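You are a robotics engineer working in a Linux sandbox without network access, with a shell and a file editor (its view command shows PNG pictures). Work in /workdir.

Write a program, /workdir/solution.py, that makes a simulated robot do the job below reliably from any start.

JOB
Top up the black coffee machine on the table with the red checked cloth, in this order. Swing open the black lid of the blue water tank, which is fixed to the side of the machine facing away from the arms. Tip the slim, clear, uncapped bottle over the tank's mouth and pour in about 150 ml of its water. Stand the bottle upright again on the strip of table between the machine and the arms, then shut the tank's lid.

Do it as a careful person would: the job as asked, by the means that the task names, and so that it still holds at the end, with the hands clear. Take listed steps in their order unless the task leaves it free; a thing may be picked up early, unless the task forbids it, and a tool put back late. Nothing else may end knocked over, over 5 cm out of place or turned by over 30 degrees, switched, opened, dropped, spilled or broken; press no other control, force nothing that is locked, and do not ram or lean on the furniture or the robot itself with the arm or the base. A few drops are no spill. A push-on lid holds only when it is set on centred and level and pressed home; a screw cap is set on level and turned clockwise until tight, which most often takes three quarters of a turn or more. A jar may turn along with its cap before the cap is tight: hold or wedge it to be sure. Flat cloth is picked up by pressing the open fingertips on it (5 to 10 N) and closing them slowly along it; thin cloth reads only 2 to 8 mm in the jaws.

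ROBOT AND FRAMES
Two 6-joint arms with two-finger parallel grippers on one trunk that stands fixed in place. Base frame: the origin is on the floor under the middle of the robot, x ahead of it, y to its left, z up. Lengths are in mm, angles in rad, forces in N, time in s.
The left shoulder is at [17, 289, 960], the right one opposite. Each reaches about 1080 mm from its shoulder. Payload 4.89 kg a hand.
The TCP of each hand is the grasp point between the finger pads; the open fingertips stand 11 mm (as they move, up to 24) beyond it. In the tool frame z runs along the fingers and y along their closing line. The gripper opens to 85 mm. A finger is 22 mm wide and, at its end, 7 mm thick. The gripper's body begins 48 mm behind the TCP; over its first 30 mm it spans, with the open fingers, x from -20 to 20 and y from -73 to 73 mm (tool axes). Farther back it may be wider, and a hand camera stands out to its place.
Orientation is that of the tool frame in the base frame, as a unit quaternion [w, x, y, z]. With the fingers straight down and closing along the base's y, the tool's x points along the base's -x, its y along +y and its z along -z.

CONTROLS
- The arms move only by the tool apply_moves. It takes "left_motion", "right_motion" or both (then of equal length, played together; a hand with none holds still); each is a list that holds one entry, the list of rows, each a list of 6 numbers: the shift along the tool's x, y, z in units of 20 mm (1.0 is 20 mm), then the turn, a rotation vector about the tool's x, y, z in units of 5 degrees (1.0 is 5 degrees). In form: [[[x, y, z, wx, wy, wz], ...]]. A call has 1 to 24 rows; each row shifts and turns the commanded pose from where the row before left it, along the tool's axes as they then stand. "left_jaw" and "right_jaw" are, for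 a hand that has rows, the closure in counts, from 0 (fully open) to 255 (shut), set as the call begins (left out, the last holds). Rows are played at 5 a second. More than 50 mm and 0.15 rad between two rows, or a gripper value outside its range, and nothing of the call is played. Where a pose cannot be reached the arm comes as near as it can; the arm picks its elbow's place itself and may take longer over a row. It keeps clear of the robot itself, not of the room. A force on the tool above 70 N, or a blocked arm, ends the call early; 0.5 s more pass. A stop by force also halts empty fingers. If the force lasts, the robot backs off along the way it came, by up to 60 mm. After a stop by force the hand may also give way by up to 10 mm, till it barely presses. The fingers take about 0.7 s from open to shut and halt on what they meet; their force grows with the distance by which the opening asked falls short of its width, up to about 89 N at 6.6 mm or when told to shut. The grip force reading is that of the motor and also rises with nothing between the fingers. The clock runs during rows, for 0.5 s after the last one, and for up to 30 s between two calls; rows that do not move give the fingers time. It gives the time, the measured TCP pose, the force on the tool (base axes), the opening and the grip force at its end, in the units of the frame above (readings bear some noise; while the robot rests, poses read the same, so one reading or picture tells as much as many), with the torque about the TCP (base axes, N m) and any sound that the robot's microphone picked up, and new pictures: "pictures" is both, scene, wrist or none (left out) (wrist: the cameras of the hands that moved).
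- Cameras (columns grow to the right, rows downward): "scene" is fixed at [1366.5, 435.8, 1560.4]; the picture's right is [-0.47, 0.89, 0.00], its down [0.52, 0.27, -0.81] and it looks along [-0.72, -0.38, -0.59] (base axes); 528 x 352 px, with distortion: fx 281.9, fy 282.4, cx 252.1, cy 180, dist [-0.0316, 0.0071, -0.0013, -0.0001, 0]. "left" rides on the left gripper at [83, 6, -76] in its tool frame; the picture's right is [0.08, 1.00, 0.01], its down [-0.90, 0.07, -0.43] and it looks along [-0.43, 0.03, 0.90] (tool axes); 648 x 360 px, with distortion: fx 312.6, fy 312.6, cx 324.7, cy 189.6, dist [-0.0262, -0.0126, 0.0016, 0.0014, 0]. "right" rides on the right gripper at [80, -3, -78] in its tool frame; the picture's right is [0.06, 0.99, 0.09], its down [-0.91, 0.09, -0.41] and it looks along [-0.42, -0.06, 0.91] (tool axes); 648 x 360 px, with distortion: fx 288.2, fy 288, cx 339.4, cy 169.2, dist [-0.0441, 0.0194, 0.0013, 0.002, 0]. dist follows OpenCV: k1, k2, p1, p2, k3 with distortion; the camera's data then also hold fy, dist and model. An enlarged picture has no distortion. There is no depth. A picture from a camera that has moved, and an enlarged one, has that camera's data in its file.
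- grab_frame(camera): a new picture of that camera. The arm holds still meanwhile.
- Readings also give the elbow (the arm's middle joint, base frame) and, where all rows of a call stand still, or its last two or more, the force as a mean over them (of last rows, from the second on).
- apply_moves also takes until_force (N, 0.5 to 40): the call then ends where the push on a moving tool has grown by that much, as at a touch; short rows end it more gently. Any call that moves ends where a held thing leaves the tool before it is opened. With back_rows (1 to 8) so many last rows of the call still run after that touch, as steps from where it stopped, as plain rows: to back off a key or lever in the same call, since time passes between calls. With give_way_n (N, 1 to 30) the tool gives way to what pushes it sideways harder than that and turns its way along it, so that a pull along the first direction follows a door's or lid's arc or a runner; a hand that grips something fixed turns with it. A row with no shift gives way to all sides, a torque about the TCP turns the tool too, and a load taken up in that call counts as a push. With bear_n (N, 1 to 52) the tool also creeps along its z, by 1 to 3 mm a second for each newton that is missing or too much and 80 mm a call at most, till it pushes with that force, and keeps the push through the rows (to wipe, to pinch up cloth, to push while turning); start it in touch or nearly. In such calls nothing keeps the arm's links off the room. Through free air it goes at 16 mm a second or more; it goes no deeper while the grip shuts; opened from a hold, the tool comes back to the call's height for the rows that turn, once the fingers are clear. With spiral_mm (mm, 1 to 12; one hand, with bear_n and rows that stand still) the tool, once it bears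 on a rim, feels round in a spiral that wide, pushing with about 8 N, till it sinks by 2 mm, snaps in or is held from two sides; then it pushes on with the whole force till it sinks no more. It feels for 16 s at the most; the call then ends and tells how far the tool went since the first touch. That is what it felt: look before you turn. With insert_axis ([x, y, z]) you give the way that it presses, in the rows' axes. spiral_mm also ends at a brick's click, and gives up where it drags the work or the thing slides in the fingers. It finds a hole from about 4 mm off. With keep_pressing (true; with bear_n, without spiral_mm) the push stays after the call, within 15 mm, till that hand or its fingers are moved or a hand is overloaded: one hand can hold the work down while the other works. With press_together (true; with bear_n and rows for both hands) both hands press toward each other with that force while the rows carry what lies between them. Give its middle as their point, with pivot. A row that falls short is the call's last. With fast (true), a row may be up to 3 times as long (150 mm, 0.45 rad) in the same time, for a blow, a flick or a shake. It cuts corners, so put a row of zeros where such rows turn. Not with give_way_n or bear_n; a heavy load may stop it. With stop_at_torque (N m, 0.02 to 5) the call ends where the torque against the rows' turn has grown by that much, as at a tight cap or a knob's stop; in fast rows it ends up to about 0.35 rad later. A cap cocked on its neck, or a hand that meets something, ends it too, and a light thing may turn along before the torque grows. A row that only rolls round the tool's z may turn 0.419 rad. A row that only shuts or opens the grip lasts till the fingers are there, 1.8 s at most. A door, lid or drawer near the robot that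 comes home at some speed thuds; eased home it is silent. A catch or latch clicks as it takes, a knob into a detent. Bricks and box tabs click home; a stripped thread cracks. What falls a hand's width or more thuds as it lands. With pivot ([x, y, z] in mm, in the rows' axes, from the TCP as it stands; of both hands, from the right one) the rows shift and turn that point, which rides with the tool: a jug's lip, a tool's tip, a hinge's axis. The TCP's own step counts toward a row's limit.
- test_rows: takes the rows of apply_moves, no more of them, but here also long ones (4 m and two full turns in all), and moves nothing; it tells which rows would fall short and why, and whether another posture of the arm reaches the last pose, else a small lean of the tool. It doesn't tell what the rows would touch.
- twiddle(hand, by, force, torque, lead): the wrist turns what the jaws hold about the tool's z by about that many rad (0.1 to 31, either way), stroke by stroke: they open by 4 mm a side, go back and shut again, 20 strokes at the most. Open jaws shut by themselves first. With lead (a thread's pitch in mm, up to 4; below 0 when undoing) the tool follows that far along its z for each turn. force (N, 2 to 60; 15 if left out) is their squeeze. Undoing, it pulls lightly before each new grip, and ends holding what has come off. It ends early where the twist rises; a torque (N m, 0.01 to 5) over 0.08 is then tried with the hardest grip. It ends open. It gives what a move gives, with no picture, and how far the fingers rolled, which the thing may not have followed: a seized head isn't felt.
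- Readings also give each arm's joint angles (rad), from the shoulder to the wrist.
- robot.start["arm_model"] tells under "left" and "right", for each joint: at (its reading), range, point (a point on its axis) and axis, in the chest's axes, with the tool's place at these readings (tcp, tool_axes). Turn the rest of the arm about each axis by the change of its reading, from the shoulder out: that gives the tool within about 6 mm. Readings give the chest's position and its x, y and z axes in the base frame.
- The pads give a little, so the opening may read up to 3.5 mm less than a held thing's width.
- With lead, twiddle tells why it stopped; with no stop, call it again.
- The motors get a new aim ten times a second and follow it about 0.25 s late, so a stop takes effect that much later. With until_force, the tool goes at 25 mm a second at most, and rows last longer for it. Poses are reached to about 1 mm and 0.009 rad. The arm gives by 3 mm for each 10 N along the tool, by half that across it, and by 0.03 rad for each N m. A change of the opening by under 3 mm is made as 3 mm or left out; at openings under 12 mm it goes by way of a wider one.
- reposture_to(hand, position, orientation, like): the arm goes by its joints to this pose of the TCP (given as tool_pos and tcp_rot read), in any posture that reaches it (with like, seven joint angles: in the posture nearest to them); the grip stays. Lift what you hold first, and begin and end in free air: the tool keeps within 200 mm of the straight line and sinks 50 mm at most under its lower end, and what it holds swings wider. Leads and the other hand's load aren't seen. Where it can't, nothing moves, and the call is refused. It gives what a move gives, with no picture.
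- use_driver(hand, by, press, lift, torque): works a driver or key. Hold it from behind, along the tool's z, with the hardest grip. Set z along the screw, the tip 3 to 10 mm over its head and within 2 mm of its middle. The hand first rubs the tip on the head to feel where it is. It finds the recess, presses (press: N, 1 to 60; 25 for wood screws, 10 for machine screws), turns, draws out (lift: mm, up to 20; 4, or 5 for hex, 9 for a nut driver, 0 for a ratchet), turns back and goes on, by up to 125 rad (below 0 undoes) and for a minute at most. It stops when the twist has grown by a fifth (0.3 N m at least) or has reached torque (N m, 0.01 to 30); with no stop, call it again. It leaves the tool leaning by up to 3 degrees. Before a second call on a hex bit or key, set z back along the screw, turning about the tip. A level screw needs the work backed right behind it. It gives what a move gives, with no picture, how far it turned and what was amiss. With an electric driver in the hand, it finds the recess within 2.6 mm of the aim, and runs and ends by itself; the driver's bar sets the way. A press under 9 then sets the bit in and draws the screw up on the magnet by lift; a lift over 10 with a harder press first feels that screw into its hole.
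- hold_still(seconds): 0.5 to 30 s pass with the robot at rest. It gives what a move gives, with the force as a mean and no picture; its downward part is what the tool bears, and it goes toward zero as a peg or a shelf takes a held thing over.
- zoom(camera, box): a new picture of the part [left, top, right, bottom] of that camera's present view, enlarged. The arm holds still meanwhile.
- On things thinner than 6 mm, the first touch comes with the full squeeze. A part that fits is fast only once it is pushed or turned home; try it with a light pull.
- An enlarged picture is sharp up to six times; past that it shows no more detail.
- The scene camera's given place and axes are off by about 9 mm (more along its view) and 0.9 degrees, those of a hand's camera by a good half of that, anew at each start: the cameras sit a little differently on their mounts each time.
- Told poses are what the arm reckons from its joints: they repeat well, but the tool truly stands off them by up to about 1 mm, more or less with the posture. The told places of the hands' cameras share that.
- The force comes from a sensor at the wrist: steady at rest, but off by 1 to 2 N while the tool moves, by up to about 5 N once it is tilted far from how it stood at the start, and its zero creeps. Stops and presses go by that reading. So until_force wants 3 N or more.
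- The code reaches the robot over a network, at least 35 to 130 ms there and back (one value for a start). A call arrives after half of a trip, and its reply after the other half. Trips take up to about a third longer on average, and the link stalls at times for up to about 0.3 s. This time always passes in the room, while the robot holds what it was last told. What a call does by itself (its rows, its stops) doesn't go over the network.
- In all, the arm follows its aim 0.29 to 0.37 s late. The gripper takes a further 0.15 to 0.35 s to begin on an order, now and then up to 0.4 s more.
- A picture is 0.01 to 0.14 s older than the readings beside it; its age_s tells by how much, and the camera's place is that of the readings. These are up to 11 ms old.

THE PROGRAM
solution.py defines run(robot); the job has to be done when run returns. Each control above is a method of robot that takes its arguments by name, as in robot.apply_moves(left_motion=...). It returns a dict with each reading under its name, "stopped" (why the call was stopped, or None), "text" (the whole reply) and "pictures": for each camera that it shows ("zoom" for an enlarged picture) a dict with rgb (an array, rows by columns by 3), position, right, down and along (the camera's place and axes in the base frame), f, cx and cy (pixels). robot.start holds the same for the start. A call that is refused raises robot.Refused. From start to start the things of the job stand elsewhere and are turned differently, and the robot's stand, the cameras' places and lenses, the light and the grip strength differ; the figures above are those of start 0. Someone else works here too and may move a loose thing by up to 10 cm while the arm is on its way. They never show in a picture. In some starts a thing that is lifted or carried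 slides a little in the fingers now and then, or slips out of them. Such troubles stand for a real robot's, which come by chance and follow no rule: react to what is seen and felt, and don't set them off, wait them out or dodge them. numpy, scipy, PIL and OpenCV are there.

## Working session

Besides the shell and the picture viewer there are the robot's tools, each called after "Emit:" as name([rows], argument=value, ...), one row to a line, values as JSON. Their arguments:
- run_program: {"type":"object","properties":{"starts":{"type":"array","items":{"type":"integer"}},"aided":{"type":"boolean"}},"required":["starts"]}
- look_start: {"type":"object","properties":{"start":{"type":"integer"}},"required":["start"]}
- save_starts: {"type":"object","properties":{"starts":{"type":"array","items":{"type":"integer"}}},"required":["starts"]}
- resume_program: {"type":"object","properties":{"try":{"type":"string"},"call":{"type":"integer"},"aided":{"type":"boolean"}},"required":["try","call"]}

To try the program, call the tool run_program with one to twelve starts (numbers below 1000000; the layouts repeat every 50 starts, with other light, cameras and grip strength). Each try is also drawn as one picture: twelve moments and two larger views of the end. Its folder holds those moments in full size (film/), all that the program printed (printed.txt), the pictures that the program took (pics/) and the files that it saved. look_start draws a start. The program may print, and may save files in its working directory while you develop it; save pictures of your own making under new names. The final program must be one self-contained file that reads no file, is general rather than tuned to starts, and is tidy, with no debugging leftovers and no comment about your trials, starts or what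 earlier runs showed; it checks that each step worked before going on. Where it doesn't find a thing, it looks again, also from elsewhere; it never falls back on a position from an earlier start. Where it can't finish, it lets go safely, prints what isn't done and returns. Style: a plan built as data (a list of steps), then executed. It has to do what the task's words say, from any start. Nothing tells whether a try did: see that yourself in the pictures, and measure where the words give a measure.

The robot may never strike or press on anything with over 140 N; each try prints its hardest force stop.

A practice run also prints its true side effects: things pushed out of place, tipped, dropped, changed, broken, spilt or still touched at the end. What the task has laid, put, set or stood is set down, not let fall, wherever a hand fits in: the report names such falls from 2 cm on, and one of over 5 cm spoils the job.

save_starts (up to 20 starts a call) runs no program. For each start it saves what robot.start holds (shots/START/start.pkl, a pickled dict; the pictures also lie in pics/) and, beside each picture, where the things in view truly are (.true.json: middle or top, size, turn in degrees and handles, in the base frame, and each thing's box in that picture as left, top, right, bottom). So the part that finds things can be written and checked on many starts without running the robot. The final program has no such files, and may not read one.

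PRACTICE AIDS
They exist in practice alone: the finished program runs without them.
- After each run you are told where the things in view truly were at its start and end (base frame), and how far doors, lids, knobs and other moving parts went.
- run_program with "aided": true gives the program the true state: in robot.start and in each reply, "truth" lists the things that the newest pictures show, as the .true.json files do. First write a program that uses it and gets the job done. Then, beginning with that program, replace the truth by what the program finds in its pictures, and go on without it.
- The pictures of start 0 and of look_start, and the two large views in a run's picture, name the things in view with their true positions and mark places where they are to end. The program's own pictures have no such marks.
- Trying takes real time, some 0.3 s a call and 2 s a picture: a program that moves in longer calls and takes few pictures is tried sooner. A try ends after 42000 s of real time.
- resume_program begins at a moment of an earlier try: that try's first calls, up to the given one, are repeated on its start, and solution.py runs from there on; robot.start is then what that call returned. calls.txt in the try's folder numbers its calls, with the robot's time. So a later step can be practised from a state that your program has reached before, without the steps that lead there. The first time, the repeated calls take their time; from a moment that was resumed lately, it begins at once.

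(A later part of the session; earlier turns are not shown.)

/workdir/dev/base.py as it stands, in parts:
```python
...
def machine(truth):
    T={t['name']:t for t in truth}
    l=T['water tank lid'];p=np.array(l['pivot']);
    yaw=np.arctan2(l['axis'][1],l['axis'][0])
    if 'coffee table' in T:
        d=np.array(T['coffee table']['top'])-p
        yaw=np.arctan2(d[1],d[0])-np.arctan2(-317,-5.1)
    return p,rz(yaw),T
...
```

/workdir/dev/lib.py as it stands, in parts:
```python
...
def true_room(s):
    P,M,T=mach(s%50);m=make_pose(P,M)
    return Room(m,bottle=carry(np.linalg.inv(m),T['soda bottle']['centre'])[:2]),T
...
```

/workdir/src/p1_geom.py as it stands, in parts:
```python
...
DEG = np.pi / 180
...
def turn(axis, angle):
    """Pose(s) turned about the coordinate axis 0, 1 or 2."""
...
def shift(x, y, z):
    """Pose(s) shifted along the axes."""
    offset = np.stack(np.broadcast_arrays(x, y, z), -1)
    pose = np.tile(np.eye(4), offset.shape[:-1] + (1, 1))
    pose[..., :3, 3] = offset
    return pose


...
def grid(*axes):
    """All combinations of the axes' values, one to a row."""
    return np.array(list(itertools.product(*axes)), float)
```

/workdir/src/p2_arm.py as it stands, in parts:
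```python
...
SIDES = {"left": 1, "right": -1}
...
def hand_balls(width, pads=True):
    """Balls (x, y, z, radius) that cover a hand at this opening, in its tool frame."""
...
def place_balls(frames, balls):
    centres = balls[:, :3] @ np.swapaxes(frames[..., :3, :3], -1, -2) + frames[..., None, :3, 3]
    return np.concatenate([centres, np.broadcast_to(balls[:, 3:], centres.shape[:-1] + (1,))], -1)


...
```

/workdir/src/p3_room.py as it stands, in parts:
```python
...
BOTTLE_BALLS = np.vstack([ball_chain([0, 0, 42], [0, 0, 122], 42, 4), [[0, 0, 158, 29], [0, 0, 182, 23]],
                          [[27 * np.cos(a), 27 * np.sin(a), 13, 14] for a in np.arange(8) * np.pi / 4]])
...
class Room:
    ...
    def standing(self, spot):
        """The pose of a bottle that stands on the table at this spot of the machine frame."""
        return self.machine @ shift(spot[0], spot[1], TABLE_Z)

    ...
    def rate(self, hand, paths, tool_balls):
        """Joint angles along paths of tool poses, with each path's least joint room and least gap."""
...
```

```bash
cd /workdir && cat src/p3_room.py src/p4_hands.py src/p5_choose.py
```

```text
# ---------------------------------------------------------------- the things and the free space

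TABLE_Z = -347.5
TABLE_TOP = (-277.0, 273.0, -393.0, 143.0)
STRIP = (-245.0, 235.0, -377.0, -257.0)
TABLE_BOX = [-300, 296, -415, 165, -1100, TABLE_Z]
MACHINE_BOXES = [
    [-82, 138, -222, 0, TABLE_Z, 22],        # housing
    [-212, -70, -168, -18, TABLE_Z, -285],   # drip tray
    [-160, -80, -132, -52, TABLE_Z, -195],   # cup on the tray
    [-185, -70, -142, -42, -160, -28],       # brewing head
    [-10, 60, -240, -200, -170, -100],       # power knob
    [-80, 76, -100, -18, 0, 212],            # stacked cups
    [-80, 140, -212, -118, 0, 108],          # cup, sugar and stirrers
]
CAPSULE_BOX = [-60, 190, -345, -222, TABLE_Z, TABLE_Z + 32]
TANK_BOX = [-56, 120, -5, 112, TABLE_Z, -17]
STAND_BOXES = [[-110, 170, -550, 550, 735, 800], [-80, 25, -40, 40, 0, 1500], [-130, 60, -110, 110, 1450, 1800],
               [-15, 135, 345, 495, 790, 960], [-15, 135, -495, -345, 790, 960], [-900, -230, -2e3, 2e3, 0, 3e3]]
MOUTH = np.array([32.0, 53.0, -17.0])
MOUTH_RADII = np.array([84.0, 55.0])
LID_OPEN = 80 * DEG
LID_BOXES = [[-59, 123, 0, 116, -14, 0], [-14, 76, 116, 139, -13, -1]]
HANDLE_MIDDLE, HANDLE_HALF, HANDLE_RADIUS = np.array([31.0, 133.0, -7.0]), 39.5, 5.5
BOTTLE_HEIGHT, BOTTLE_RADIUS, NECK_RADIUS = 195.0, 39.0, 19.0
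BOTTLE_BALLS = np.vstack([ball_chain([0, 0, 42], [0, 0, 122], 42, 4), [[0, 0, 158, 29], [0, 0, 182, 23]],
                          [[27 * np.cos(a), 27 * np.sin(a), 13, 14] for a in np.arange(8) * np.pi / 4]])
CLEARANCE = 30.0
JOINT_WEIGHTS = np.array([1.6, 1.6, 1.2, 0.7, 0.7, 0.4])


@dataclass
class Room:
    """What the arms have to keep clear of."""
    machine: np.ndarray
    lid_angles: tuple = (0.0, 20 * DEG, 40 * DEG)
    bottle: np.ndarray = None
    arms: dict = field(default_factory=dict)

    def standing(self, spot):
        """The pose of a bottle that stands on the table at this spot of the machine frame."""
        return self.machine @ shift(spot[0], spot[1], TABLE_Z)

    def gap(self, hand, joints, tool_balls):
        """Least distance from the arm to anything else, for each set of joint angles."""
        upper, fore, wrist, tool = arm_balls(hand, joints, tool_balls)
        balls = np.concatenate([upper[..., 5:, :], fore, wrist, tool], -2)
        gaps = [box_gap(balls, STAND_BOXES), ball_gap(np.concatenate([wrist, tool], -2), upper),
                ball_gap(tool, fore) + 10]
        if OTHER[hand] in self.arms:
            gaps.append(ball_gap(balls, np.vstack(arm_balls(OTHER[hand], self.arms[OTHER[hand]], hand_balls(OPEN)))))
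        if self.bottle is not None:
            gaps.append(ball_gap(balls, place_balls(self.standing(self.bottle), BOTTLE_BALLS[:6])))
        solids = [(self.machine, MACHINE_BOXES + [TABLE_BOX, TANK_BOX, CAPSULE_BOX])]
        solids += [(self.machine @ turn(0, angle), LID_BOXES) for angle in self.lid_angles]
        for frame, boxes in solids:
            inside = np.concatenate([carry(np.linalg.inv(frame), balls[..., :3]), balls[..., 3:]], -1)
            gaps.append(box_gap(inside, boxes))
        return np.minimum.reduce(gaps)

    def rate(self, hand, paths, tool_balls):
        """Joint angles along paths of tool poses, with each path's least joint room and least gap."""
        joints = solve_arm(hand, paths)
        room = joint_room(joints).min(-1)
        if paths.shape[1] > 1:
            room[np.abs(np.diff(joints, axis=1)).max((1, 2)) > 0.7] = -1
        gap = np.full(len(paths), -np.inf)
        reached = np.flatnonzero(room > 0)
        for part in np.array_split(reached, len(reached) // 100 + 1):
            if len(part):
                gap[part] = self.gap(hand, joints[part], tool_balls).min(-1)
        return joints, room, gap

    def route(self, hand, start, goal, tool_balls, held=None, most_tilt=np.pi):
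        """Joint waypoints from start to goal through free space; a held bottle keeps within most_tilt."""
        def slack(joints):
            gap = np.where(joint_room(joints) > least_room, self.gap(hand, joints, tool_balls), -np.inf)
            if held is not None:
                gap[(tool_pose(hand, joints) @ held)[:, 2, 2] < np.cos(most_tilt)] = -np.inf
            return gap

        def free(a, b, clearance):
            joints = np.linspace(a, b, int(np.abs((b - a) * JOINT_WEIGHTS).sum() / 0.06) + 2)
            away = np.linalg.norm((joints[:, None] - ends) * JOINT_WEIGHTS, axis=-1)
            return np.all(slack(joints) >= np.minimum(clearance, (end_gaps - 2 + 50 * away ** 2).min(-1)))

        ends = np.array([start, goal])
        least_room = min(0.0, joint_room(ends).min() - 0.005)
        end_gaps = self.gap(hand, ends, tool_balls)
        if free(start, goal, CLEARANCE):
            return [start, goal]
        rng = np.random.default_rng(0)
        for clearance, count in ((CLEARANCE, 150), (0.7 * CLEARANCE, 400), (0.4 * CLEARANCE, 800)):
            nodes = self.waypoints(hand, ends, held, 8 * count, rng)
            nodes = np.vstack([ends, nodes[slack(nodes) > clearance][:count]])
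            way = search_roadmap(nodes, lambda a, b: free(a, b, clearance))
            if way is not None:
                return way
        return None

    def waypoints(self, hand, ends, held, count, rng):
        """Random postures around and between two end postures."""
        if held is None:
            share = np.clip(rng.uniform(-0.3, 1.3, (count, 1)), 0, 1)
            spread = rng.uniform(0.05, 0.6, (count, 1)) * rng.normal(size=(count, 6)) / JOINT_WEIGHTS
            joints = ends[0] + share * (ends[1] - ends[0]) + spread
        else:
            count *= 3
            share = np.clip(rng.uniform(-0.3, 1.3, (count, 1)), 0, 1)
            bottles = tool_pose(hand, ends[0] + share * (ends[1] - ends[0])) @ held
            spread = rng.uniform(0.1, 1.0, (count, 1))
            axis = bottles[:, :3, 2]
            upright = np.cross(axis, Z) / np.sinc(np.arccos(np.clip(axis[:, 2:], -0.999, 1)) / np.pi)
            change = (Rotation.from_rotvec(spread * rng.normal(size=(count, 3)) * [0.2, 0.2, 0.9])
                      * Rotation.from_rotvec(upright * np.minimum(rng.uniform(0, 1.5, (count, 1)), 1)))
            bottles[:, :3, :3] = change.as_matrix() @ bottles[:, :3, :3]
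            bottles[:, :3, 3] += spread * rng.normal([0, 0, 80], 200, (count, 3))
            joints = solve_arm(hand, bottles @ np.linalg.inv(held))
        return joints[joint_room(joints) > 0.05]


def search_roadmap(nodes, free):
    """A way from the first node to the second over free edges, which are tested only when needed."""
    length = np.linalg.norm((nodes[:, None] - nodes) * JOINT_WEIGHTS, axis=-1)
    near = length <= np.sort(length, 1)[:, min(25, len(nodes) - 1), None]
    near[:2] = True
    cost = np.where(near | near.T, length ** 1.3, 0)
    tested = set()
    for _ in range(600):
        before = dijkstra(cost, indices=0, return_predecessors=True)[1]
        if before[1] < 0:
            return None
        way = [1]
        while way[0]:
            way.insert(0, before[way[0]])
        for i, j in zip(way, way[1:]):
            if (i, j) not in tested and not free(nodes[i], nodes[j]):
                cost[i, j] = cost[j, i] = 0
            tested.add((i, j))
        if all(cost[i, j] for i, j in zip(way, way[1:])):
            short = [0]
            while short[-1] < len(way) - 1:
                here = short[-1]
                short.append(next(k for k in range(len(way) - 1, here, -1)
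                                  if k == here + 1 or free(nodes[way[here]], nodes[way[k]])))
            return [nodes[way[k]] for k in short]
    return None


# ---------------------------------------------------------------- driving the robot

ROW_UNITS = np.array([20.0] * 3 + [5 * DEG] * 3)
SHUT = 0.0


class Hands:
    """The robot's controls in terms of poses."""

    def __init__(self, robot):
        self.robot = robot
        self.reading = robot.start
        self.rest = {hand: self.joints(hand) for hand in SIDES}
        self.aim = {hand: self.pose(hand) for hand in SIDES}

    def pose(self, hand):
        w, x, y, z = self.reading[hand + "_tcp_rot"]
        return make_pose(self.reading[hand + "_tool_pos"], Rotation.from_quat([x, y, z, w]).as_matrix())

    def joints(self, hand):
        return np.delete(np.array(self.reading[hand + "_joint angles"], float), 2)

    def width(self, hand):
        return self.reading[hand + "_width"]

    def force(self, hand, seconds=0.5):
        """The mean force on a hand at rest."""
        self.reading = self.robot.hold_still(seconds=seconds)
        return np.array(self.reading[hand + "_mean force"])

    def follow(self, hand, poses, **options):
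        """Play one row for each pose; returns why the robot stopped early, or None."""
        for first in range(0, len(poses), 24):
            part = np.concatenate([[self.aim[hand]], poses[first:first + 24]])
            rows = step_between(part[:-1], part[1:]) / ROW_UNITS
            self.reading = self.robot.apply_moves(**{hand + "_motion": [rows.tolist()]}, **options)
            self.aim[hand] = part[-1]
            if self.reading["stopped"]:
                self.aim[hand] = self.pose(hand)
                return self.reading["stopped"]
        return None

    def glide(self, hand, goals, mm=25.0, rad=0.08, **options):
        """Go straight from goal to goal, by at most mm and rad a row."""
        corners = [self.aim[hand], *goals]
        poses = np.concatenate([straight(a, b, mm, rad) for a, b in zip(corners, corners[1:])])
        return self.follow(hand, poses, **options)

    def swing(self, hand, waypoints, pace=1.0):
        """Go from waypoint to waypoint by the joints, easing in and out."""
        self.aim[hand], poses = self.pose(hand), []
        for a, b in zip(waypoints, waypoints[1:]):
            fine = tool_pose(hand, np.linspace(a, b, 400))
            steps = step_between(fine[:-1], fine[1:])
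            effort = np.maximum(np.linalg.norm(steps[:, :3], axis=1) / 38, np.linalg.norm(steps[:, 3:], axis=1) / 0.115)
            effort = np.r_[0, np.cumsum(np.maximum(effort, np.abs(b - a).max() / 399 / 0.13))] / pace
            count = int(effort[-1]) + 3
            speed = np.minimum(np.minimum(np.arange(count) + 1, count - np.arange(count)), 3)
            share = np.interp(np.cumsum(speed) / speed.sum() * effort[-1], effort, np.linspace(0, 1, 400))
            poses.extend(tool_pose(hand, a + share[:, None] * (b - a)))
        return self.follow(hand, np.array(poses))

    def set_jaw(self, hand, width):
        counts = int(np.clip(round(255 * (1 - width / OPEN)), 0, 255))
        self.reading = self.robot.apply_moves(**{hand + "_motion": [[[0.0] * 6] * 3], hand + "_jaw": counts})


# ---------------------------------------------------------------- choosing how to do each step

FINGERTIPS = grid(np.linspace(-11, 11, 7), [-7.5, 0, 7.5], np.linspace(-12, 24, 13))
FINGERTIPS = FINGERTIPS[(np.abs(FINGERTIPS[:, 0]) > 10) | (FINGERTIPS[:, 1] != 0)]


def lid_half_thickness(points):
    """Half the thickness of the lid's plate or handle above points of the lid frame."""
    x, y = points[..., 0], points[..., 1]
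    dx, dy = np.abs(x - HANDLE_MIDDLE[0]) - HANDLE_HALF + 8, y - HANDLE_MIDDLE[1] + 8
    off_bar = np.hypot(np.maximum(dx, 0), np.maximum(dy, 0)) + np.minimum(np.maximum(dx, dy), 0) - 8
    half = np.where((np.abs(off_bar) < HANDLE_RADIUS) & (y > 0),
                    np.sqrt(np.abs(HANDLE_RADIUS ** 2 - off_bar ** 2)), -np.inf)
    x0, x1, y0, y1, z0, z1 = LID_BOXES[0]
    return np.where((x > x0) & (x < x1) & (y > y0) & (y < y1), (z1 - z0) / 2, half)


def lid_touches(styles, side, angles):
    """Poses in the lid frame at which shut fingertips touch the lid from below (side -1) or above (1).

    A style is: the touched place (x, y), the fingers' bearing in the lid's plane, their dip
    through that plane with the lid shut and with it open, and their roll.
    """
    x, y, bearing, dip_shut, dip_open, roll = styles.T[..., None]
    dip = dip_shut + (dip_open - dip_shut) * np.clip(angles / LID_OPEN, 0, 1)
    poses = (shift(x, y, HANDLE_MIDDLE[2]) @ turn(2, -bearing) @ turn(0, np.pi / 2 + dip) @ turn(2, roll)
             @ shift(0, 0, -8.0))
    points = FINGERTIPS @ np.swapaxes(poses[..., :3, :3], -1, -2) + poses[..., None, :3, 3]
    poses[..., 2, 3] += side * (lid_half_thickness(points) - side * (points[..., 2] - HANDLE_MIDDLE[2])).max(-1)
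    return poses


@dataclass
class Stroke:
    """A way to push the lid along its arc."""
    hand: str
    side: int
    style: np.ndarray

    def poses(self, machine, angles):
        angles = np.atleast_1d(angles)
        return machine @ turn(0, angles) @ lid_touches(self.style[None], self.side, angles)[0]


LID_LEAD = 4 * DEG
BACK_OFF = shift(0, 0, -35.0)


def choose_strokes(room, side):
    """Ways to lift the lid by its handle (side -1) or to press it shut (side 1), the roomiest first."""
    rolls, bearings, dips_open = np.arange(4) * np.pi / 2, np.arange(-100, 101, 10) * DEG, np.arange(-40, 36, 15) * DEG
    styles = grid([0], [HANDLE_MIDDLE[1] + 1], bearings, np.array([0, 15, 30, 40]) * DEG, dips_open, rolls)
    styles[:, 0] = HANDLE_MIDDLE[0] + 36 * np.clip(styles[:, 2] / (60 * DEG), -1, 1)
    if side > 0:
        styles = np.vstack([styles, grid([-45, 109], [102], bearings, np.array([20, 40, 60, 80]) * DEG, dips_open[2:], rolls)])
    angles = np.linspace(0, LID_OPEN, 7)
    angles[0 if side < 0 else -1] += side * LID_LEAD
    touches = lid_touches(styles, side, angles)
    paths = room.machine @ turn(0, angles) @ touches
    paths = np.concatenate([paths[:, :1] @ BACK_OFF, paths, paths[:, -1:] @ BACK_OFF], 1)
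    body = hand_balls(SHUT, pads=False)
    own_gap = box_gap(place_balls(touches, body), LID_BOXES).min(-1)
    tips = np.c_[FINGERTIPS[FINGERTIPS[:, 2] > 23], np.zeros((FINGERTIPS[:, 2] > 23).sum())]
    own_gap = np.minimum(own_gap, box_gap(place_balls(turn(0, angles) @ touches, tips), MACHINE_BOXES + [TANK_BOX]).min(-1) + 3)
    keep = own_gap > 2
    styles, paths, own_gap = styles[keep], paths[keep], own_gap[keep]
    found = []
    for hand in SIDES:
        _, joint_slack, gap = replace(room, lid_angles=(), arms={}).rate(hand, paths, body)
        merit = blend([joint_slack / 0.25, gap / 18, own_gap / 7])
        merit -= 0.15 * np.abs(styles[:, 3:5]).mean(1) * (styles[:, 1] > LID_BOXES[0][3])
        found += [(merit[k], Stroke(hand, side, styles[k]), joint_slack[k], gap[k], own_gap[k]) for k in np.flatnonzero(gap > 2)]
    return sorted(found, key=lambda item: -item[0])


def blend(shares):
    """One merit from several margins, each given as a share of what would be ample."""
    shares = np.clip(np.broadcast_arrays(*shares), -1, 1)
    return shares.min(0) + 0.3 * shares.mean(0)
```

```bash
cd /workdir && cat dev/aid.py dev/e4.py dev/lib.py dev/vis.py dev/summ2.py dev/study4.py; cat runs/008_start2/calls.txt | tail -30
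```

```text
import pickle
np.set_printoptions(suppress=True,linewidth=200,precision=2)
def true_machine(truth):
    T={t['name']:t for t in truth}
    p=np.array(T['water tank lid']['pivot']);d=np.array(T['coffee table']['top'])-p
    return shift(*p)@turn(2,np.arctan2(d[1],d[0])-np.arctan2(-317,-5.1)),T
NPIC=[0]
def keep(name,r,h):
    r=dict(r);r['state']={k:v for k,v in h.reading.items() if k!='pictures'}
    pickle.dump(r,open(f'{NPIC[0]:03d}_{name}.pkl','wb'));NPIC[0]+=1
def grab(h,cam):
    r=h.robot.grab_frame(camera=cam);keep(cam,r,h)
    for t in r.get('truth',[]):
        if t['name']=='soda bottle':print('   truth',{k:v for k,v in t.items() if k not in('box','size')})
        if t['name']=='water tank lid':print('   truth lid',t['now'])
    return r['pictures'][cam]
def pinhole(c,P):
    P=np.atleast_2d(P)-c['position'];z=P@c['along']
    return np.c_[c['cx']+c['f']*(P@c['right'])/z,c['cy']+c['f']*(P@c['down'])/z]
def zoomat(h,cam,c,pt,mm):
    u=pinhole(c,pt)[0];H,W=c['rgb'].shape[:2];half=mm*c['f']/((pt-c['position'])@c['along'])
    r=h.robot.zoom(camera=cam,box=[int(v) for v in(max(0,u[0]-half),max(0,u[1]-half),min(W,u[0]+half),min(H,u[1]+half))]);keep('zoom'+cam,r,h)
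def lookposes(cam,target):
    z=np.array(target,float)-cam;z/=np.linalg.norm(z);x=np.cross([0.01,0,1],z);x/=np.linalg.norm(x)
    return make_pose(cam,np.c_[x,np.cross(z,x),z])@turn(2,np.arange(24)*15*DEG)@turn(1,25*DEG)@shift(-80,0,78)
def go(h,room,hand,q,tb,held=None,tilt=np.pi,pace=1):
    room.arms={k:h.joints(k) for k in SIDES}
    w=room.route(hand,solve_arm(hand,h.pose(hand)),q,tb,held,tilt)
    r=h.swing(hand,w,pace);print('go',hand,len(w),r,step_between(h.pose(hand),tool_pose(hand,q)),h.joints(hand)-q,h.reading['t'])
def look(h,room,hand,cam,target):
    room.arms={k:h.joints(k) for k in SIDES}
    Q,jr,g=room.rate(hand,lookposes(carry(room.machine,cam),carry(room.machine,target))[:,None],hand_balls(OPEN))
    k=np.argmin(np.where(g>15,np.abs(Q[:,0]-h.joints(hand)).sum(1),99));assert g[k]>15
    go(h,room,hand,Q[k,0],hand_balls(OPEN))
def run(robot):
    h=Hands(robot);M,T=true_machine([{'name':'water tank lid','pivot':[624.0, 159.0, 1058.0]},{'name':'coffee table','top':[787.0, -112.0, 711.0]}]);Mi=np.linalg.inv(M)
    room=Room(M,bottle=carry(Mi,[605.0, -223.0, 808.0])[:2],lid_angles=(0,15*DEG))
    st=Stroke('left',-1,np.array([31,134,0,30*DEG,-10*DEG,np.pi]));hand=st.hand
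    f0=h.force(hand)
    for a in [-3,-2,-1,0,1,2,3,4,5,6,7,8,10,12,15,20,30,40,50,60,70,75,78,79,80,81,82,83,84,85,86]:
        r=h.glide(hand,st.poses(M,a*DEG),mm=5,until_force=25)
        t=h.reading['text'].split('\n');t=[l for l in t if not l.startswith(('left_','right_','chest','t:','left j'))]
        f=h.force(hand)-f0
        print(a,r,(M@turn(0,a*DEG))[:3,:3].T@f,step_between(h.pose(hand),st.poses(M,a*DEG)[0]),t)
        if a in(-3,2,5,8,40,78,82):grab(h,hand)
        if np.linalg.norm(f)>(55 if a<70 else 30):break
    pe=st.poses(M,(a-9)*DEG)[0]
    h.glide(hand,[pe,pe@BACK_OFF],mm=10)
    if a<70:return
    room.lid_angles=(80*DEG,)
    go(h,room,hand,np.array([-0.3,-0.25,1.3,1.0,1.57,0]),hand_balls(SHUT));h.set_jaw(hand,OPEN)
import sys,glob;sys.path.insert(0,'/workdir/dev')
import pickle,time
from vis import mach,rect,mont,load
for f in sorted(glob.glob('/workdir/src/p*.py')): exec(compile(open(f).read(),f,'exec'))
np.set_printoptions(suppress=True,linewidth=200,precision=2)
def true_room(s):
    P,M,T=mach(s%50);m=make_pose(P,M)
    return Room(m,bottle=carry(np.linalg.inv(m),T['soda bottle']['centre'])[:2]),T
def start_of(s): return pickle.load(open(f'/workdir/shots/{s}/start.pkl','rb'))
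import sys;sys.path.insert(0,'/workdir/dev')
from base import *
from summ2 import truth
from mont import mont
def mach(s):
    T=truth(s);return machine([v[0] for v in T.values()])
def load(f):
    r=pickle.load(open(f,'rb'));return list(r['pictures'].values())[0]
def rect(c,o,u,v,ur,vr,res=1,grid=None):
    us=np.arange(ur[0],ur[1],res);vs=np.arange(vr[1],vr[0],-res)
    U,V=np.meshgrid(us,vs);P=np.array(o)+U[...,None]*np.array(u)+V[...,None]*np.array(v)
    px=project(c,P.reshape(-1,3)).reshape(*U.shape,2).astype(np.float32)
    im=cv2.remap(np.ascontiguousarray(c['rgb'][...,::-1]),px[...,0],px[...,1],cv2.INTER_CUBIC)
    if grid:
        ov=im.copy()
        for g in np.arange(np.ceil(ur[0]/grid)*grid,ur[1],grid):
            x=int(round((g-ur[0])/res));cv2.line(ov,(x,0),(x,im.shape[0]),(0,255,255),1);cv2.putText(im,'%d'%g,(x+2,12),0,.4,(0,255,0),1)
        for g in np.arange(np.ceil(vr[0]/grid)*grid,vr[1],grid):
            y=int(round((vr[1]-g)/res));cv2.line(ov,(0,y),(im.shape[1],y),(0,255,255),1);cv2.putText(im,'%d'%g,(2,y-2),0,.4,(0,255,0),1)
        im=cv2.addWeighted(im,.75,ov,.25,0)
    return im
import json,pickle,sys,glob
import numpy as np
np.set_printoptions(suppress=True,linewidth=200,precision=0)
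def truth(s):
    T={}
    for c in ['scene','left','right']:
        for t in json.load(open(f'/workdir/shots/{s}/pics/000_{c}.true.json'))['things']:
            L=T.setdefault(t['name'],[])
            if not any(u.get('centre',u.get('top'))==t.get('centre',t.get('top')) for u in L):L.append(t)
    return T
if __name__=='__main__':
  for s in range(30):
    T=truth(s)
    l=T['water tank lid'][0];tb=T['coffee table'][0]
    p=np.array(l['pivot']);yaw=np.arctan2(l['axis'][1],l['axis'][0])
    R=np.array([[np.cos(yaw),-np.sin(yaw),0],[np.sin(yaw),np.cos(yaw),0],[0,0,1]])
    m=lambda q:R.T@(np.array(q)-p)
    print(s,'yaw %.0f'%np.degrees(yaw),p,'now',l['now'],'handle',m(l['handles'][0]),'lidc',m(l['centre']),'tank',m(T['coffee machine water tank'][0]['centre']),'strip',m(tb['top']),'%.0f'%((tb['yaw']-np.degrees(yaw))%360),'bottle',m(T['soda bottle'][0]['centre']),'robot',m([0,0,0]))
    if s<6:
        for n in T:
            if n not in('water tank lid','coffee table','soda bottle','coffee machine water tank'):
                print('     ',n,[m(t['centre']).round().tolist() for t in T[n]][:10],T[n][0].get('size'))
from study2 import *
TILT=np.array([60,70,78,85,92,100,106])*DEG
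def pour(chi,spin,lift=0,inset=32):
    h=-17+18+lift+np.maximum(195*np.cos(TILT),-65*np.abs(np.cos(TILT))*.3)+20*np.sin(TILT)
    d=1/np.hypot(np.cos(chi)/(84-inset),np.sin(chi)/(55-inset))
    return shift(32,55,0)@(turn(2,chi)@shift(-d,0,0))[:,None]@(shift(0,0,h)@turn(1,TILT)@shift(-19,0,-195))[None]@turn(2,spin)[:,None]
PS=np.arange(0,360,15)*DEG
CH=np.arange(-225,46,15);SP=np.arange(-120,121,15)
C=grid(CH*DEG,SP*DEG)
for s in map(int,sys.argv[1:]):
    M,T=world(s);Mi=np.linalg.inv(M)
    b=carry(Mi,T['soda bottle']['centre'])
    for hand in ['left']:
        print(s,hand)
        blocks=[];head=[]
        for pitch,roll,flip,h in [(30,0,1,70),(20,0,1,85),(15,180,1,70),(30,180,1,70),(15,180,1,50),(25,180,1,50)]:
            G=grip(pitch*DEG,roll*DEG,h);Gi=np.linalg.inv(G)
            poses=M@shift(b[0],b[1],TZ)@turn(2,PS)[:,None]@np.array([G@shift(0,0,-70),G,shift(0,0,60)@G])[None]
            Q,room,g=evaluate(hand,poses,flip,lambda Q:clear(hand,Q,Mi,hand_balls(85),BOX+TANK))
            sym=lambda r,g:' ' if r<=-1 else '.' if r<0.06 or g<-90 else 'x' if g<0 else 'o' if g<10 else '#'
            head.append(''.join(map(sym,room,g)))
            tb=np.vstack([hand_balls(76),place_balls(Gi,BOT)])
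            Q2,room2,g2=evaluate(hand,M@pour(C[:,0],C[:,1])@G,flip,lambda Q:clear(hand,Q,Mi,tb,BOX+TANK,80*DEG))
            blocks.append(np.array(list(map(sym,room2,g2))).reshape(len(CH),-1))
        print('     '+'|'.join(head))
        for i,c in enumerate(CH):
            if any((B[i]!=' ').any() for B in blocks):print('%4d '%c+'|'.join(''.join(B[i]).ljust(24) for B in blocks))
43 51.9 s apply_moves
44 53.0 s hold_still
45 54.8 s apply_moves
46 55.9 s hold_still
47 56.0 s grab_frame
48 57.8 s apply_moves
49 58.9 s hold_still
50 60.6 s apply_moves
51 61.8 s hold_still
52 63.5 s apply_moves
53 64.6 s hold_still
54 66.1 s apply_moves
55 67.2 s hold_still
56 68.3 s apply_moves
57 69.5 s hold_still
58 69.6 s grab_frame
59 70.5 s apply_moves
60 71.7 s hold_still
61 72.6 s apply_moves
62 73.7 s hold_still
63 74.7 s apply_moves
64 75.8 s hold_still
65 76.8 s apply_moves
66 77.9 s hold_still
67 78.0 s grab_frame
68 79.0 s apply_moves
69 80.1 s hold_still
70 82.3 s apply_moves
71 85.1 s apply_moves
72 87.5 s apply_moves
```

```bash
cd /workdir && cat dev/study2.py dev/base.py; cat runs/008_start2/printed.txt | cut -c1-220 | tail -50; ls runs/008_start2 runs/008_start2/film
```

```text
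from study import *
def grip(pitch,roll,h=95):
    return shift(0,0,h)@turn(1,np.pi/2+pitch)@turn(2,roll)   # tool in bottle frame, z toward +x
TILT=np.array([30,45,60,70,78,85,92,100,106])*DEG
def pour(chi,spin,lift=0):
    h=-17+18+lift+np.maximum(195*np.cos(TILT),-65*np.abs(np.cos(TILT))*.3)+20*np.sin(TILT)
    return shift(32,58,0)@turn(2,chi)[:,None]@(shift(-20,0,h)@turn(1,TILT)@shift(-19,0,-195))[None]@turn(2,spin)[:,None]
if __name__=='__main__':
  PS=np.arange(0,360,15)*DEG
  C=grid(np.arange(-210,31,15)*DEG,np.arange(-120,121,15)*DEG)
  for s in range(30):
    M,T=world(s);Mi=np.linalg.inv(M);out=[]
    b=carry(Mi,T['soda bottle']['centre'])
    for hand in SIDES:
      for flip in (1,-1):
        best=[]
        for pitch in (0,10,20,30):
          for roll in (0,180):
            G=grip(pitch*DEG,roll*DEG);Gi=np.linalg.inv(G)
            poses=M@shift(b[0],b[1],TZ)@turn(2,PS)[:,None]@np.array([G@shift(0,0,-80),G,shift(0,0,60)@G])[None]
            Q,room,g=evaluate(hand,poses,flip,lambda Q:clear(hand,Q,Mi,hand_balls(85),BOX+TANK))
            sc=np.minimum(np.minimum(room*100,g),30)
            if sc.max()<5:continue
            tb=np.vstack([hand_balls(76),place_balls(Gi,BOT)])
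            Q2,room2,g2=evaluate(hand,M@pour(C[:,0],C[:,1])@G,flip,lambda Q:clear(hand,Q,Mi,tb,BOX+TANK,80*DEG))
            sc2=np.minimum(np.minimum(room2*100,g2*2),30)
            k=sc2.argmax()
            best.append((min(sc.max(),sc2.max()),(sc>10).sum(),(sc2>10).sum(),pitch,roll,PS[sc.argmax()]/DEG,C[k,0]/DEG,C[k,1]/DEG))
        if best and max(best)[0]>0:out.append('%s%+d: '%(hand[0],flip)+'sc %2.0f n %2d/%2d p%2d r%3d psi%4.0f chi%4.0f spin%4.0f'%max(best)+' (%d)'%sum(x[0]>10 for x in best))
    print('%2d'%s,' | '.join(out))
import numpy as np, pickle, cv2, os
from scipy.spatial.transform import Rotation as Rot
np.set_printoptions(suppress=True,linewidth=200,precision=3)
def rx(a): c,s=np.cos(a),np.sin(a); return np.array([[1,0,0],[0,c,-s],[0,s,c]])
def ry(a): c,s=np.cos(a),np.sin(a); return np.array([[c,0,s],[0,1,0],[-s,0,c]])
def rz(a): c,s=np.cos(a),np.sin(a); return np.array([[c,-s,0],[s,c,0],[0,0,1]])
R0=np.diag([-1.,1,-1]); D=np.pi/180
SIDE={'left':1,'right':-1}
LO=np.array([-2.967,-1.658,0.035,-1.152,-2.967,-3.054]);HI=np.array([2.967,1.955,2.862,4.765,2.967,3.054])
def unit(v): v=np.asarray(v,float); return v/np.linalg.norm(v)
def fk(hand,q):
    s=SIDE[hand];B=rz(-s*q[0]);ph=q[1]+q[2]-q[3]
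    R=B@ry(ph)@rx(s*(q[4]-np.pi/2))@rz(s*q[5])@R0
    p=np.array([60,420*s,960])+B@(ry(q[1])@[0,0,425]+ry(q[1]+q[2])@[0,0,392]+np.array([0,-134*s,0])+ry(ph)@[100,0,0])+242*R[:,2]
    return p,R
def ik(hand,p,R,flip):
    s=SIDE[hand];w=p-242*R[:,2]-np.array([60,420*s,960])
    r=np.hypot(w[0],w[1])
    if r<135:return None
    b=np.arctan2(w[1],w[0])+s*np.arcsin(134/r)
    B=rz(b);w=B.T@w;M=B.T@R@R0
    z=M[:,2]  # ry(ph) rx(t) ez = (cos t sin ph, -sin t, cos t cos ph)
    ct=flip*np.hypot(z[0],z[2]);t=np.arctan2(-z[1],ct);ph=np.arctan2(z[0]*flip,z[2]*flip)
    N=(ry(ph)@rx(t)).T@M
    q5=s*np.arctan2(N[1,0],N[0,0]);q4=(s*t+np.pi/2+np.pi)%(2*np.pi)-np.pi
    x=w[0]-100*np.cos(ph);h=w[2]+100*np.sin(ph)
    c=(x*x+h*h-425**2-392**2)/(2*425*392)
    if abs(c)>1:return None
    q2=np.arccos(c);q1=np.arctan2(x,h)-np.arctan2(392*np.sin(q2),425+392*c)
    q3=(q1+q2-ph+1.335)%(2*np.pi)-1.335
    q=np.array([-s*b,q1,q2,q3,q4,q5])
    return q if np.all(q>LO)&np.all(q<HI) else None
def quat2R(q): return Rot.from_quat([q[1],q[2],q[3],q[0]]).as_matrix()
def R2quat(R): x,y,z,w=Rot.from_matrix(R).as_quat(); return [float(w),float(x),float(y),float(z)]
def frame(z,xhint):
    z=unit(z);x=unit(np.asarray(xhint,float)-z*np.dot(xhint,z));return np.column_stack([x,np.cross(z,x),z])
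def machine(truth):
    T={t['name']:t for t in truth}
    l=T['water tank lid'];p=np.array(l['pivot']);
    yaw=np.arctan2(l['axis'][1],l['axis'][0])
    if 'coffee table' in T:
        d=np.array(T['coffee table']['top'])-p
        yaw=np.arctan2(d[1],d[0])-np.arctan2(-317,-5.1)
    return p,rz(yaw),T
class Bot:
    def __init__(s,robot):
        s.r=robot;s.last=robot.start;s.cmd={h:s.pose(h) for h in SIDE};s.n=0
    def pose(s,h): return np.array(s.last[h+'_tool_pos']),quat2R(s.last[h+'_tcp_rot'])
    def q(s,h): return np.delete(np.array(s.last[h+'_joint angles']),2)
    def follow(s,h,poses,jaw=None,**kw):
        for i in range(0,len(poses),24):
            p,R=s.cmd[h];rows=[]
            for p1,R1 in poses[i:i+24]:
                rows.append([float(v) for v in np.r_[R.T@(p1-p)/20,Rot.from_matrix(R.T@R1).as_rotvec()/(5*D)]]);p,R=p1,R1
            a={h+'_motion':[rows]}
            if jaw is not None:a[h+'_jaw']=jaw
            s.last=s.r.apply_moves(**a,**kw);s.cmd[h]=(p,R)
            pm,Rm=s.pose(h);e=np.linalg.norm(pm-p);er=Rot.from_matrix(Rm.T@R).magnitude()
            if s.last['stopped'] or e>4 or er>0.03:
                print('STOP',s.last['stopped'],e,er,s.last['text']);s.cmd[h]=(pm,Rm)
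                if s.last['stopped']:return s.last
        return s.last
    def line(s,h,p1,R1=None,v=40,w=0.12,**kw):
        p,R=s.cmd[h];p1=np.array(p1,float)
        if R1 is None:R1=R
        rv=Rot.from_matrix(R.T@R1).as_rotvec()
        n=int(max(1,np.ceil(np.linalg.norm(p1-p)/v),np.ceil(np.linalg.norm(rv)/w)))
        return s.follow(h,[(p+(p1-p)*k/n,R@Rot.from_rotvec(rv*k/n).as_matrix()) for k in range(1,n+1)],**kw)
    def joint(s,h,q1,**kw):
        q=ik(h,*s.cmd[h],np.sign(s.q(h)[4]));n=1
        while True:
            P=[fk(h,q+(q1-q)*k/n) for k in range(n+1)]
            if all(np.linalg.norm(a[0]-b[0])<42 and Rot.from_matrix(a[1].T@b[1]).magnitude()<.13 for a,b in zip(P,P[1:])):break
            n+=1
        return s.follow(h,P[1:],**kw)
    def keep(s,name,r):
        pickle.dump(r,open(f'{s.n:03d}_{name}.pkl','wb'));s.n+=1
    def grab(s,cam):
        r=s.r.grab_frame(camera=cam);r['state']={k:v for k,v in s.last.items() if k!='pictures'};s.keep(cam,r);return r['pictures'][cam]
    def zoom(s,cam,box):
        r=s.r.zoom(camera=cam,box=[int(b) for b in box]);r['state']={k:v for k,v in s.last.items() if k!='pictures'};s.keep('zoom'+cam,r);return r['pictures']['zoom']
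def project(c,P):
    P=np.atleast_2d(P)-c['position'];z=P@c['along'];x=P@c['right']/z;y=P@c['down']/z
    if c.get('dist') is not None:
        k1,k2,p1,p2,k3=c['dist'];r=x*x+y*y;g=1+k1*r+k2*r*r+k3*r**3
        x,y=x*g+2*p1*x*y+p2*(r+2*x*x),y*g+p1*(r+2*y*y)+2*p2*x*y
    return np.c_[c['cx']+c['f']*x,c['cy']+c.get('fy',c['f'])*y]
def lookpose(cam,target,up):
    "tool pose with the camera at cam looking at target, tool x toward up"
    C=frame(np.array(target,float)-cam,up)
    R=C@ry(25*D)
    return np.array(cam)-R@[82,0,-77],R
-3 None [ 0.17  0.56 -0.42] [ 0.05 -0.21  0.45 -0.01 -0.   -0.01] []
   truth lid -0.0
   truth {'name': 'soda bottle', 'centre': [605.0, -223.0, 808.0], 'yaw': 4.0, 'tilt': 0, 'foot_top_z': [711.0, 906.0]}
-2 None [ 0.19  0.33 -1.77] [-0.03 -0.44 -0.08  0.   -0.   -0.01] []
-1 None [  0.11   2.48 -10.27] [ 0.1  -2.18 -0.35 -0.   -0.   -0.  ] []
0 None [  0.56   3.17 -18.58] [ 0.18 -4.03 -1.5   0.   -0.   -0.  ] []
1 None [  0.41   2.84 -24.56] [ 0.11 -5.89 -2.95  0.   -0.01 -0.  ] []
2 None [  0.67   2.66 -30.73] [ 0.3  -7.92 -4.32  0.01 -0.01  0.  ] []
   truth lid 0.1
   truth {'name': 'soda bottle', 'centre': [605.0, -223.0, 808.0], 'yaw': 4.0, 'tilt': 0, 'foot_top_z': [711.0, 906.0]}
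3 None [  1.42   1.83 -36.17] [ 0.27 -9.83 -5.69  0.01 -0.01  0.  ] []
4 None [  1.08   0.35 -43.37] [  0.27 -11.61  -7.09   0.01  -0.01   0.  ] []
5 None [ 0.71 -0.55 -0.89] [ 0.67 -0.7   0.23 -0.   -0.   -0.  ] []
   truth lid 8.1
   truth {'name': 'soda bottle', 'centre': [605.0, -223.0, 808.0], 'yaw': 4.0, 'tilt': 0, 'foot_top_z': [711.0, 906.0]}
6 None [ 0.69 -0.53 -0.69] [ 0.75 -0.36  0.7  -0.01 -0.   -0.  ] []
7 None [ 0.09  0.09 -2.16] [ 0.7  -0.92  0.15 -0.   -0.   -0.  ] []
8 None [ 0.5  -0.62 -1.84] [ 0.5  -0.44  0.74 -0.01  0.   -0.  ] []
   truth lid 9.9
   truth {'name': 'soda bottle', 'centre': [605.0, -223.0, 808.0], 'yaw': 4.0, 'tilt': 0, 'foot_top_z': [711.0, 906.0]}
10 None [ 0.37 -0.49 -0.9 ] [ 0.35  0.05  0.46 -0.01  0.   -0.  ] []
12 None [-0.11 -0.06 -1.75] [ 0.65 -0.36  0.43 -0.    0.   -0.01] []
15 None [ 0.62 -0.41 -1.6 ] [ 0.23 -0.42  0.47 -0.   -0.   -0.  ] []
20 None [-0.34  0.02 -1.38] [ 0.41 -0.66 -0.02 -0.01 -0.   -0.  ] []
30 None [ 0.31 -1.01 -1.56] [ 0.43 -0.51  0.39 -0.01  0.   -0.01] []
40 None [ 0.7  -0.74 -2.05] [-0.37 -0.7   0.51 -0.   -0.   -0.  ] []
   truth lid 41.7
   truth {'name': 'soda bottle', 'centre': [605.0, -223.0, 808.0], 'yaw': 4.0, 'tilt': 0, 'foot_top_z': [711.0, 906.0]}
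50 None [ 0.72  0.02 -1.22] [-0.17 -0.51  0.31 -0.01 -0.   -0.  ] []
60 None [ 0.48 -1.1  -1.37] [-0.26 -0.64  0.98 -0.   -0.   -0.  ] []
70 None [ 1.11 -1.87 -0.85] [-0.3  -0.66  0.62 -0.    0.   -0.01] []
75 None [ 1.5  -1.36 -1.42] [-0.44 -0.66  0.36 -0.01  0.   -0.01] []
78 None [ 0.91 -1.34 -1.27] [-0.63 -0.81  0.71 -0.01 -0.   -0.  ] []
   truth lid 79.9
   truth {'name': 'soda bottle', 'centre': [605.0, -223.0, 808.0], 'yaw': 4.0, 'tilt': 0, 'foot_top_z': [711.0, 906.0]}
79 None [-0.09 -2.53 -6.32] [-0.2  -2.59  0.58  0.   -0.   -0.  ] []
80 None [ -0.51  -3.56 -15.29] [-0.15 -4.76  0.77  0.01 -0.    0.  ] []
81 None [ -1.26  -2.43 -22.12] [-0.12 -7.08  0.85  0.01 -0.    0.  ] []
82 None [ -1.47  -2.02 -28.31] [-0.16 -9.28  0.97  0.02 -0.   -0.  ] []
   truth lid 80.0
   truth {'name': 'soda bottle', 'centre': [605.0, -223.0, 808.0], 'yaw': 4.0, 'tilt': 0, 'foot_top_z': [711.0, 906.0]}
83 None [ -2.86  -3.93 -35.16] [ -0.23 -11.45   1.08   0.02  -0.     0.01] []
go left 2 None [ 0.48  0.23  1.29 -0.   -0.    0.  ] [ 0.    0.   -0.01 -0.   -0.    0.  ] 85.1
runs/008_start2:
000_left.pkl
001_left.pkl
002_left.pkl
003_left.pkl
004_left.pkl
005_left.pkl
006_left.pkl
calls.txt
film
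film.png
pics
printed.txt
solution.py

runs/008_start2/film:
00_0s.png
01_9s.png
02_19s.png
03_25s.png
04_36s.png
05_41s.png
06_52s.png
07_58s.png
08_69s.png
09_75s.png
10_85s.png
11_88s.png
```

View /workdir/runs/008_start2/film.png

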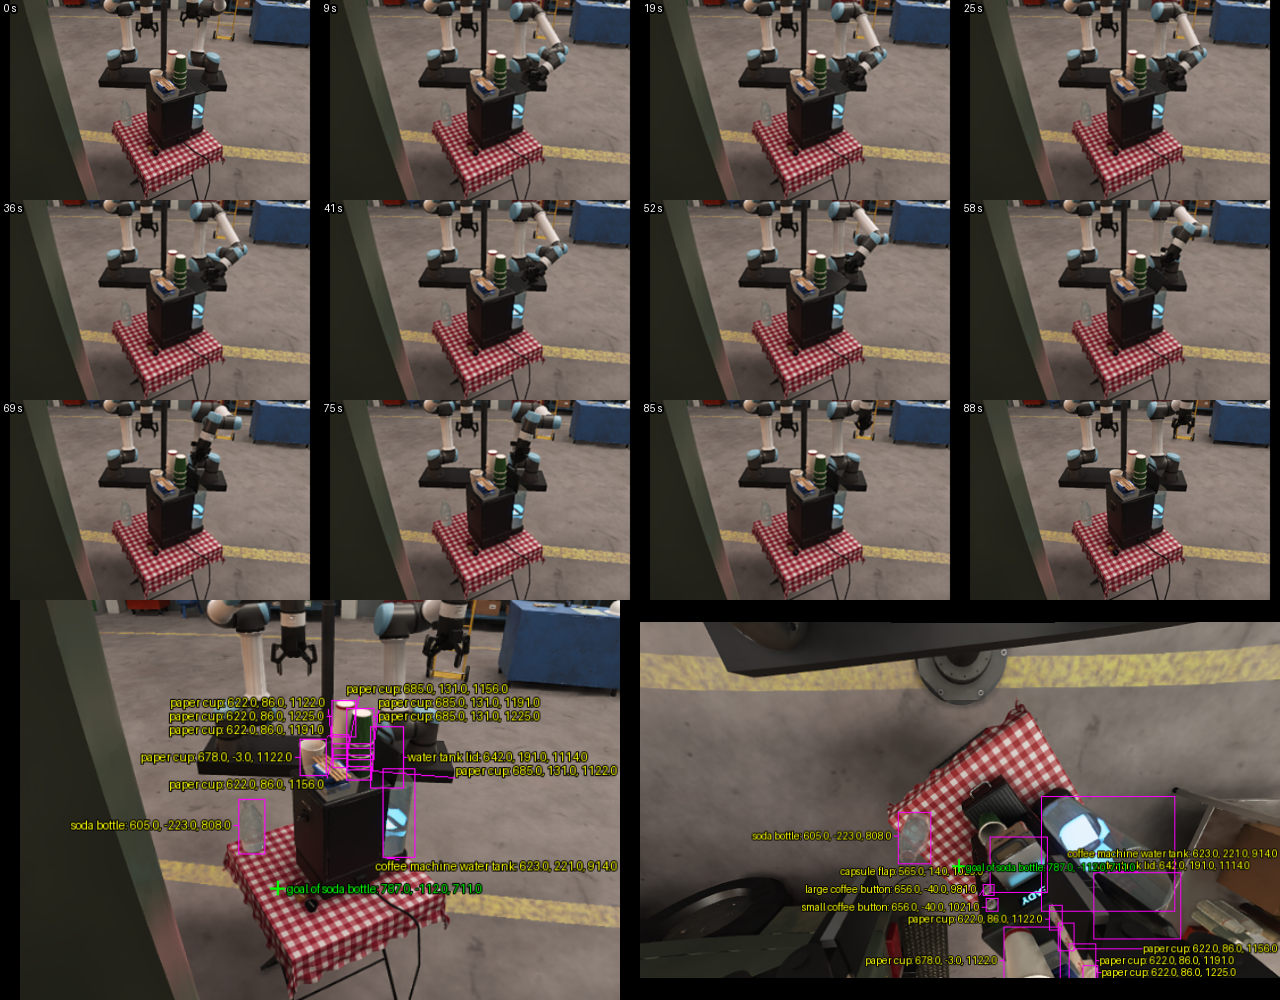

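```bash
cd /workdir && cat > dev/t_pour.py <<'EOF'
from lib import *
def grip(pitch,roll,h): return shift(0,0,h)@turn(1,np.pi/2+pitch)@turn(2,roll)
TILT=np.array([45,60,70,78,85,92,100,106])*DEG
def pour(chi,spin,TILT=TILT,lift=0,inset=32):
    h=-17+18+lift+np.maximum(195*np.cos(TILT),-65*np.abs(np.cos(TILT))*.3)+20*np.sin(TILT)
    d=1/np.hypot(np.cos(chi)/(84-inset),np.sin(chi)/(55-inset))
    return shift(32,55,0)@(turn(2,chi)@shift(-d,0,0))[:,None]@(shift(0,0,h)@turn(1,TILT)@shift(-19,0,-195))[None]@turn(2,spin)[:,None]
if __name__=='__main__':
  for s in map(int,sys.argv[1:]):
    room,T=true_room(s);room.lid_angles=(80*DEG,)
    PS=np.arange(0,360,10)*DEG;C=grid(np.arange(-225,46,10)*DEG,np.arange(-120,121,10)*DEG)
    for hand in SIDES:
      for pitch in (0,10,20,30):
        for roll in (0,180):
            G=grip(pitch*DEG,roll*DEG,85)
            P=room.standing(room.bottle)@turn(2,PS)[:,None]@np.array([G@shift(0,0,-80),G,shift(0,0,60)@G])
            r2=replace(room,bottle=None)
            _,jr,g=r2.rate(hand,P,hand_balls(85));sc=np.minimum(np.minimum(jr*100,g),40)
            if sc.max()<5:continue
            tb=np.vstack([hand_balls(76),place_balls(np.linalg.inv(G),BOTTLE_BALLS)])
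            _,jr2,g2=r2.rate(hand,room.machine@pour(C[:,0],C[:,1])@G,tb);sc2=np.minimum(jr2*100,g2*3)
            k=sc2.argmax()
            print(s,hand,pitch,roll,'pick %.0f n%d psi %.0f'%(sc.max(),(sc>10).sum(),PS[sc.argmax()]/DEG),'pour %.0f n%d'%(sc2.max(),(sc2>15).sum()),C[k]/DEG,jr2[k],g2[k])
EOF
cd dev && time python3 t_pour.py 2 0
```

```text
2 left 20 0 pick 18 n4 psi 340 pour 84 n223 [-85. -20.] 0.904485108358758 28.0467885607257
2 left 20 180 pick 26 n4 psi 340 pour 76 n175 [-75. -60.] 0.7631954508090457 26.81017147468438
2 left 30 0 pick 33 n6 psi 340 pour 74 n139 [-65. -30.] 0.8464906438682174 24.530729677011337
2 left 30 180 pick 33 n6 psi 340 pour 74 n131 [-65. -70.] 0.8105162415992986 24.53072967701121
2 right 0 180 pick 22 n6 psi 70 pour 79 n26 [-85.  70.] 0.7938686779052404 26.904794740523002
2 right 10 180 pick 37 n8 psi 90 pour 69 n19 [-95.  60.] 0.7009300224235246 22.982289824502132
2 right 20 0 pick 21 n16 psi 10 pour 84 n16 [-85.  60.] 0.9610998605333791 28.046788560725574
2 right 20 180 pick 40 n18 psi 70 pour 60 n12 [-105.   60.] 0.5998402273461008 20.39933707356353
2 right 30 0 pick 35 n20 psi 30 pour 47 n4 [-95.  60.] 0.8087505659931411 15.505601495429573
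2 right 30 180 pick 40 n24 psi 60 pour 47 n4 [-95.  60.] 0.8087505659931411 15.505601495429573
0 left 20 0 pick 11 n3 psi 10 pour 80 n212 [-75. -10.] 0.8005783997347484 26.81017147468448
0 left 20 180 pick 18 n3 psi 350 pour 74 n160 [-65. -90.] 0.8241955225018613 24.53072967701111
0 left 30 0 pick 27 n3 psi 10 pour 70 n135 [-65. -90.] 0.701377761662124 24.530729677011138
0 left 30 180 pick 27 n3 psi 10 pour 70 n123 [-65. -90.] 0.701377761662124 23.25479118804742
0 right 0 180 pick 22 n4 psi 90 pour 76 n29 [-85.  70.] 0.756551538721143 28.046788560725957
0 right 10 180 pick 37 n7 psi 80 pour 80 n21 [-105.   80.] 0.820845043791844 26.810171474684424
0 right 20 0 pick 11 n14 psi 60 pour 84 n21 [-85.  60.] 0.8877896389826531 28.046788560725858
0 right 20 180 pick 40 n12 psi 80 pour 72 n17 [-105.   60.] 0.7196410856521072 26.810171474684424
0 right 30 0 pick 31 n16 psi 0 pour 55 n8 [-105.   50.] 0.5515348238688778 21.774824807409317
0 right 30 180 pick 40 n13 psi 60 pour 55 n8 [-105.   50.] 0.5515348238688778 18.32312817818064
real	0m4.345s
user	0m3.620s
sys	0m0.566s
```

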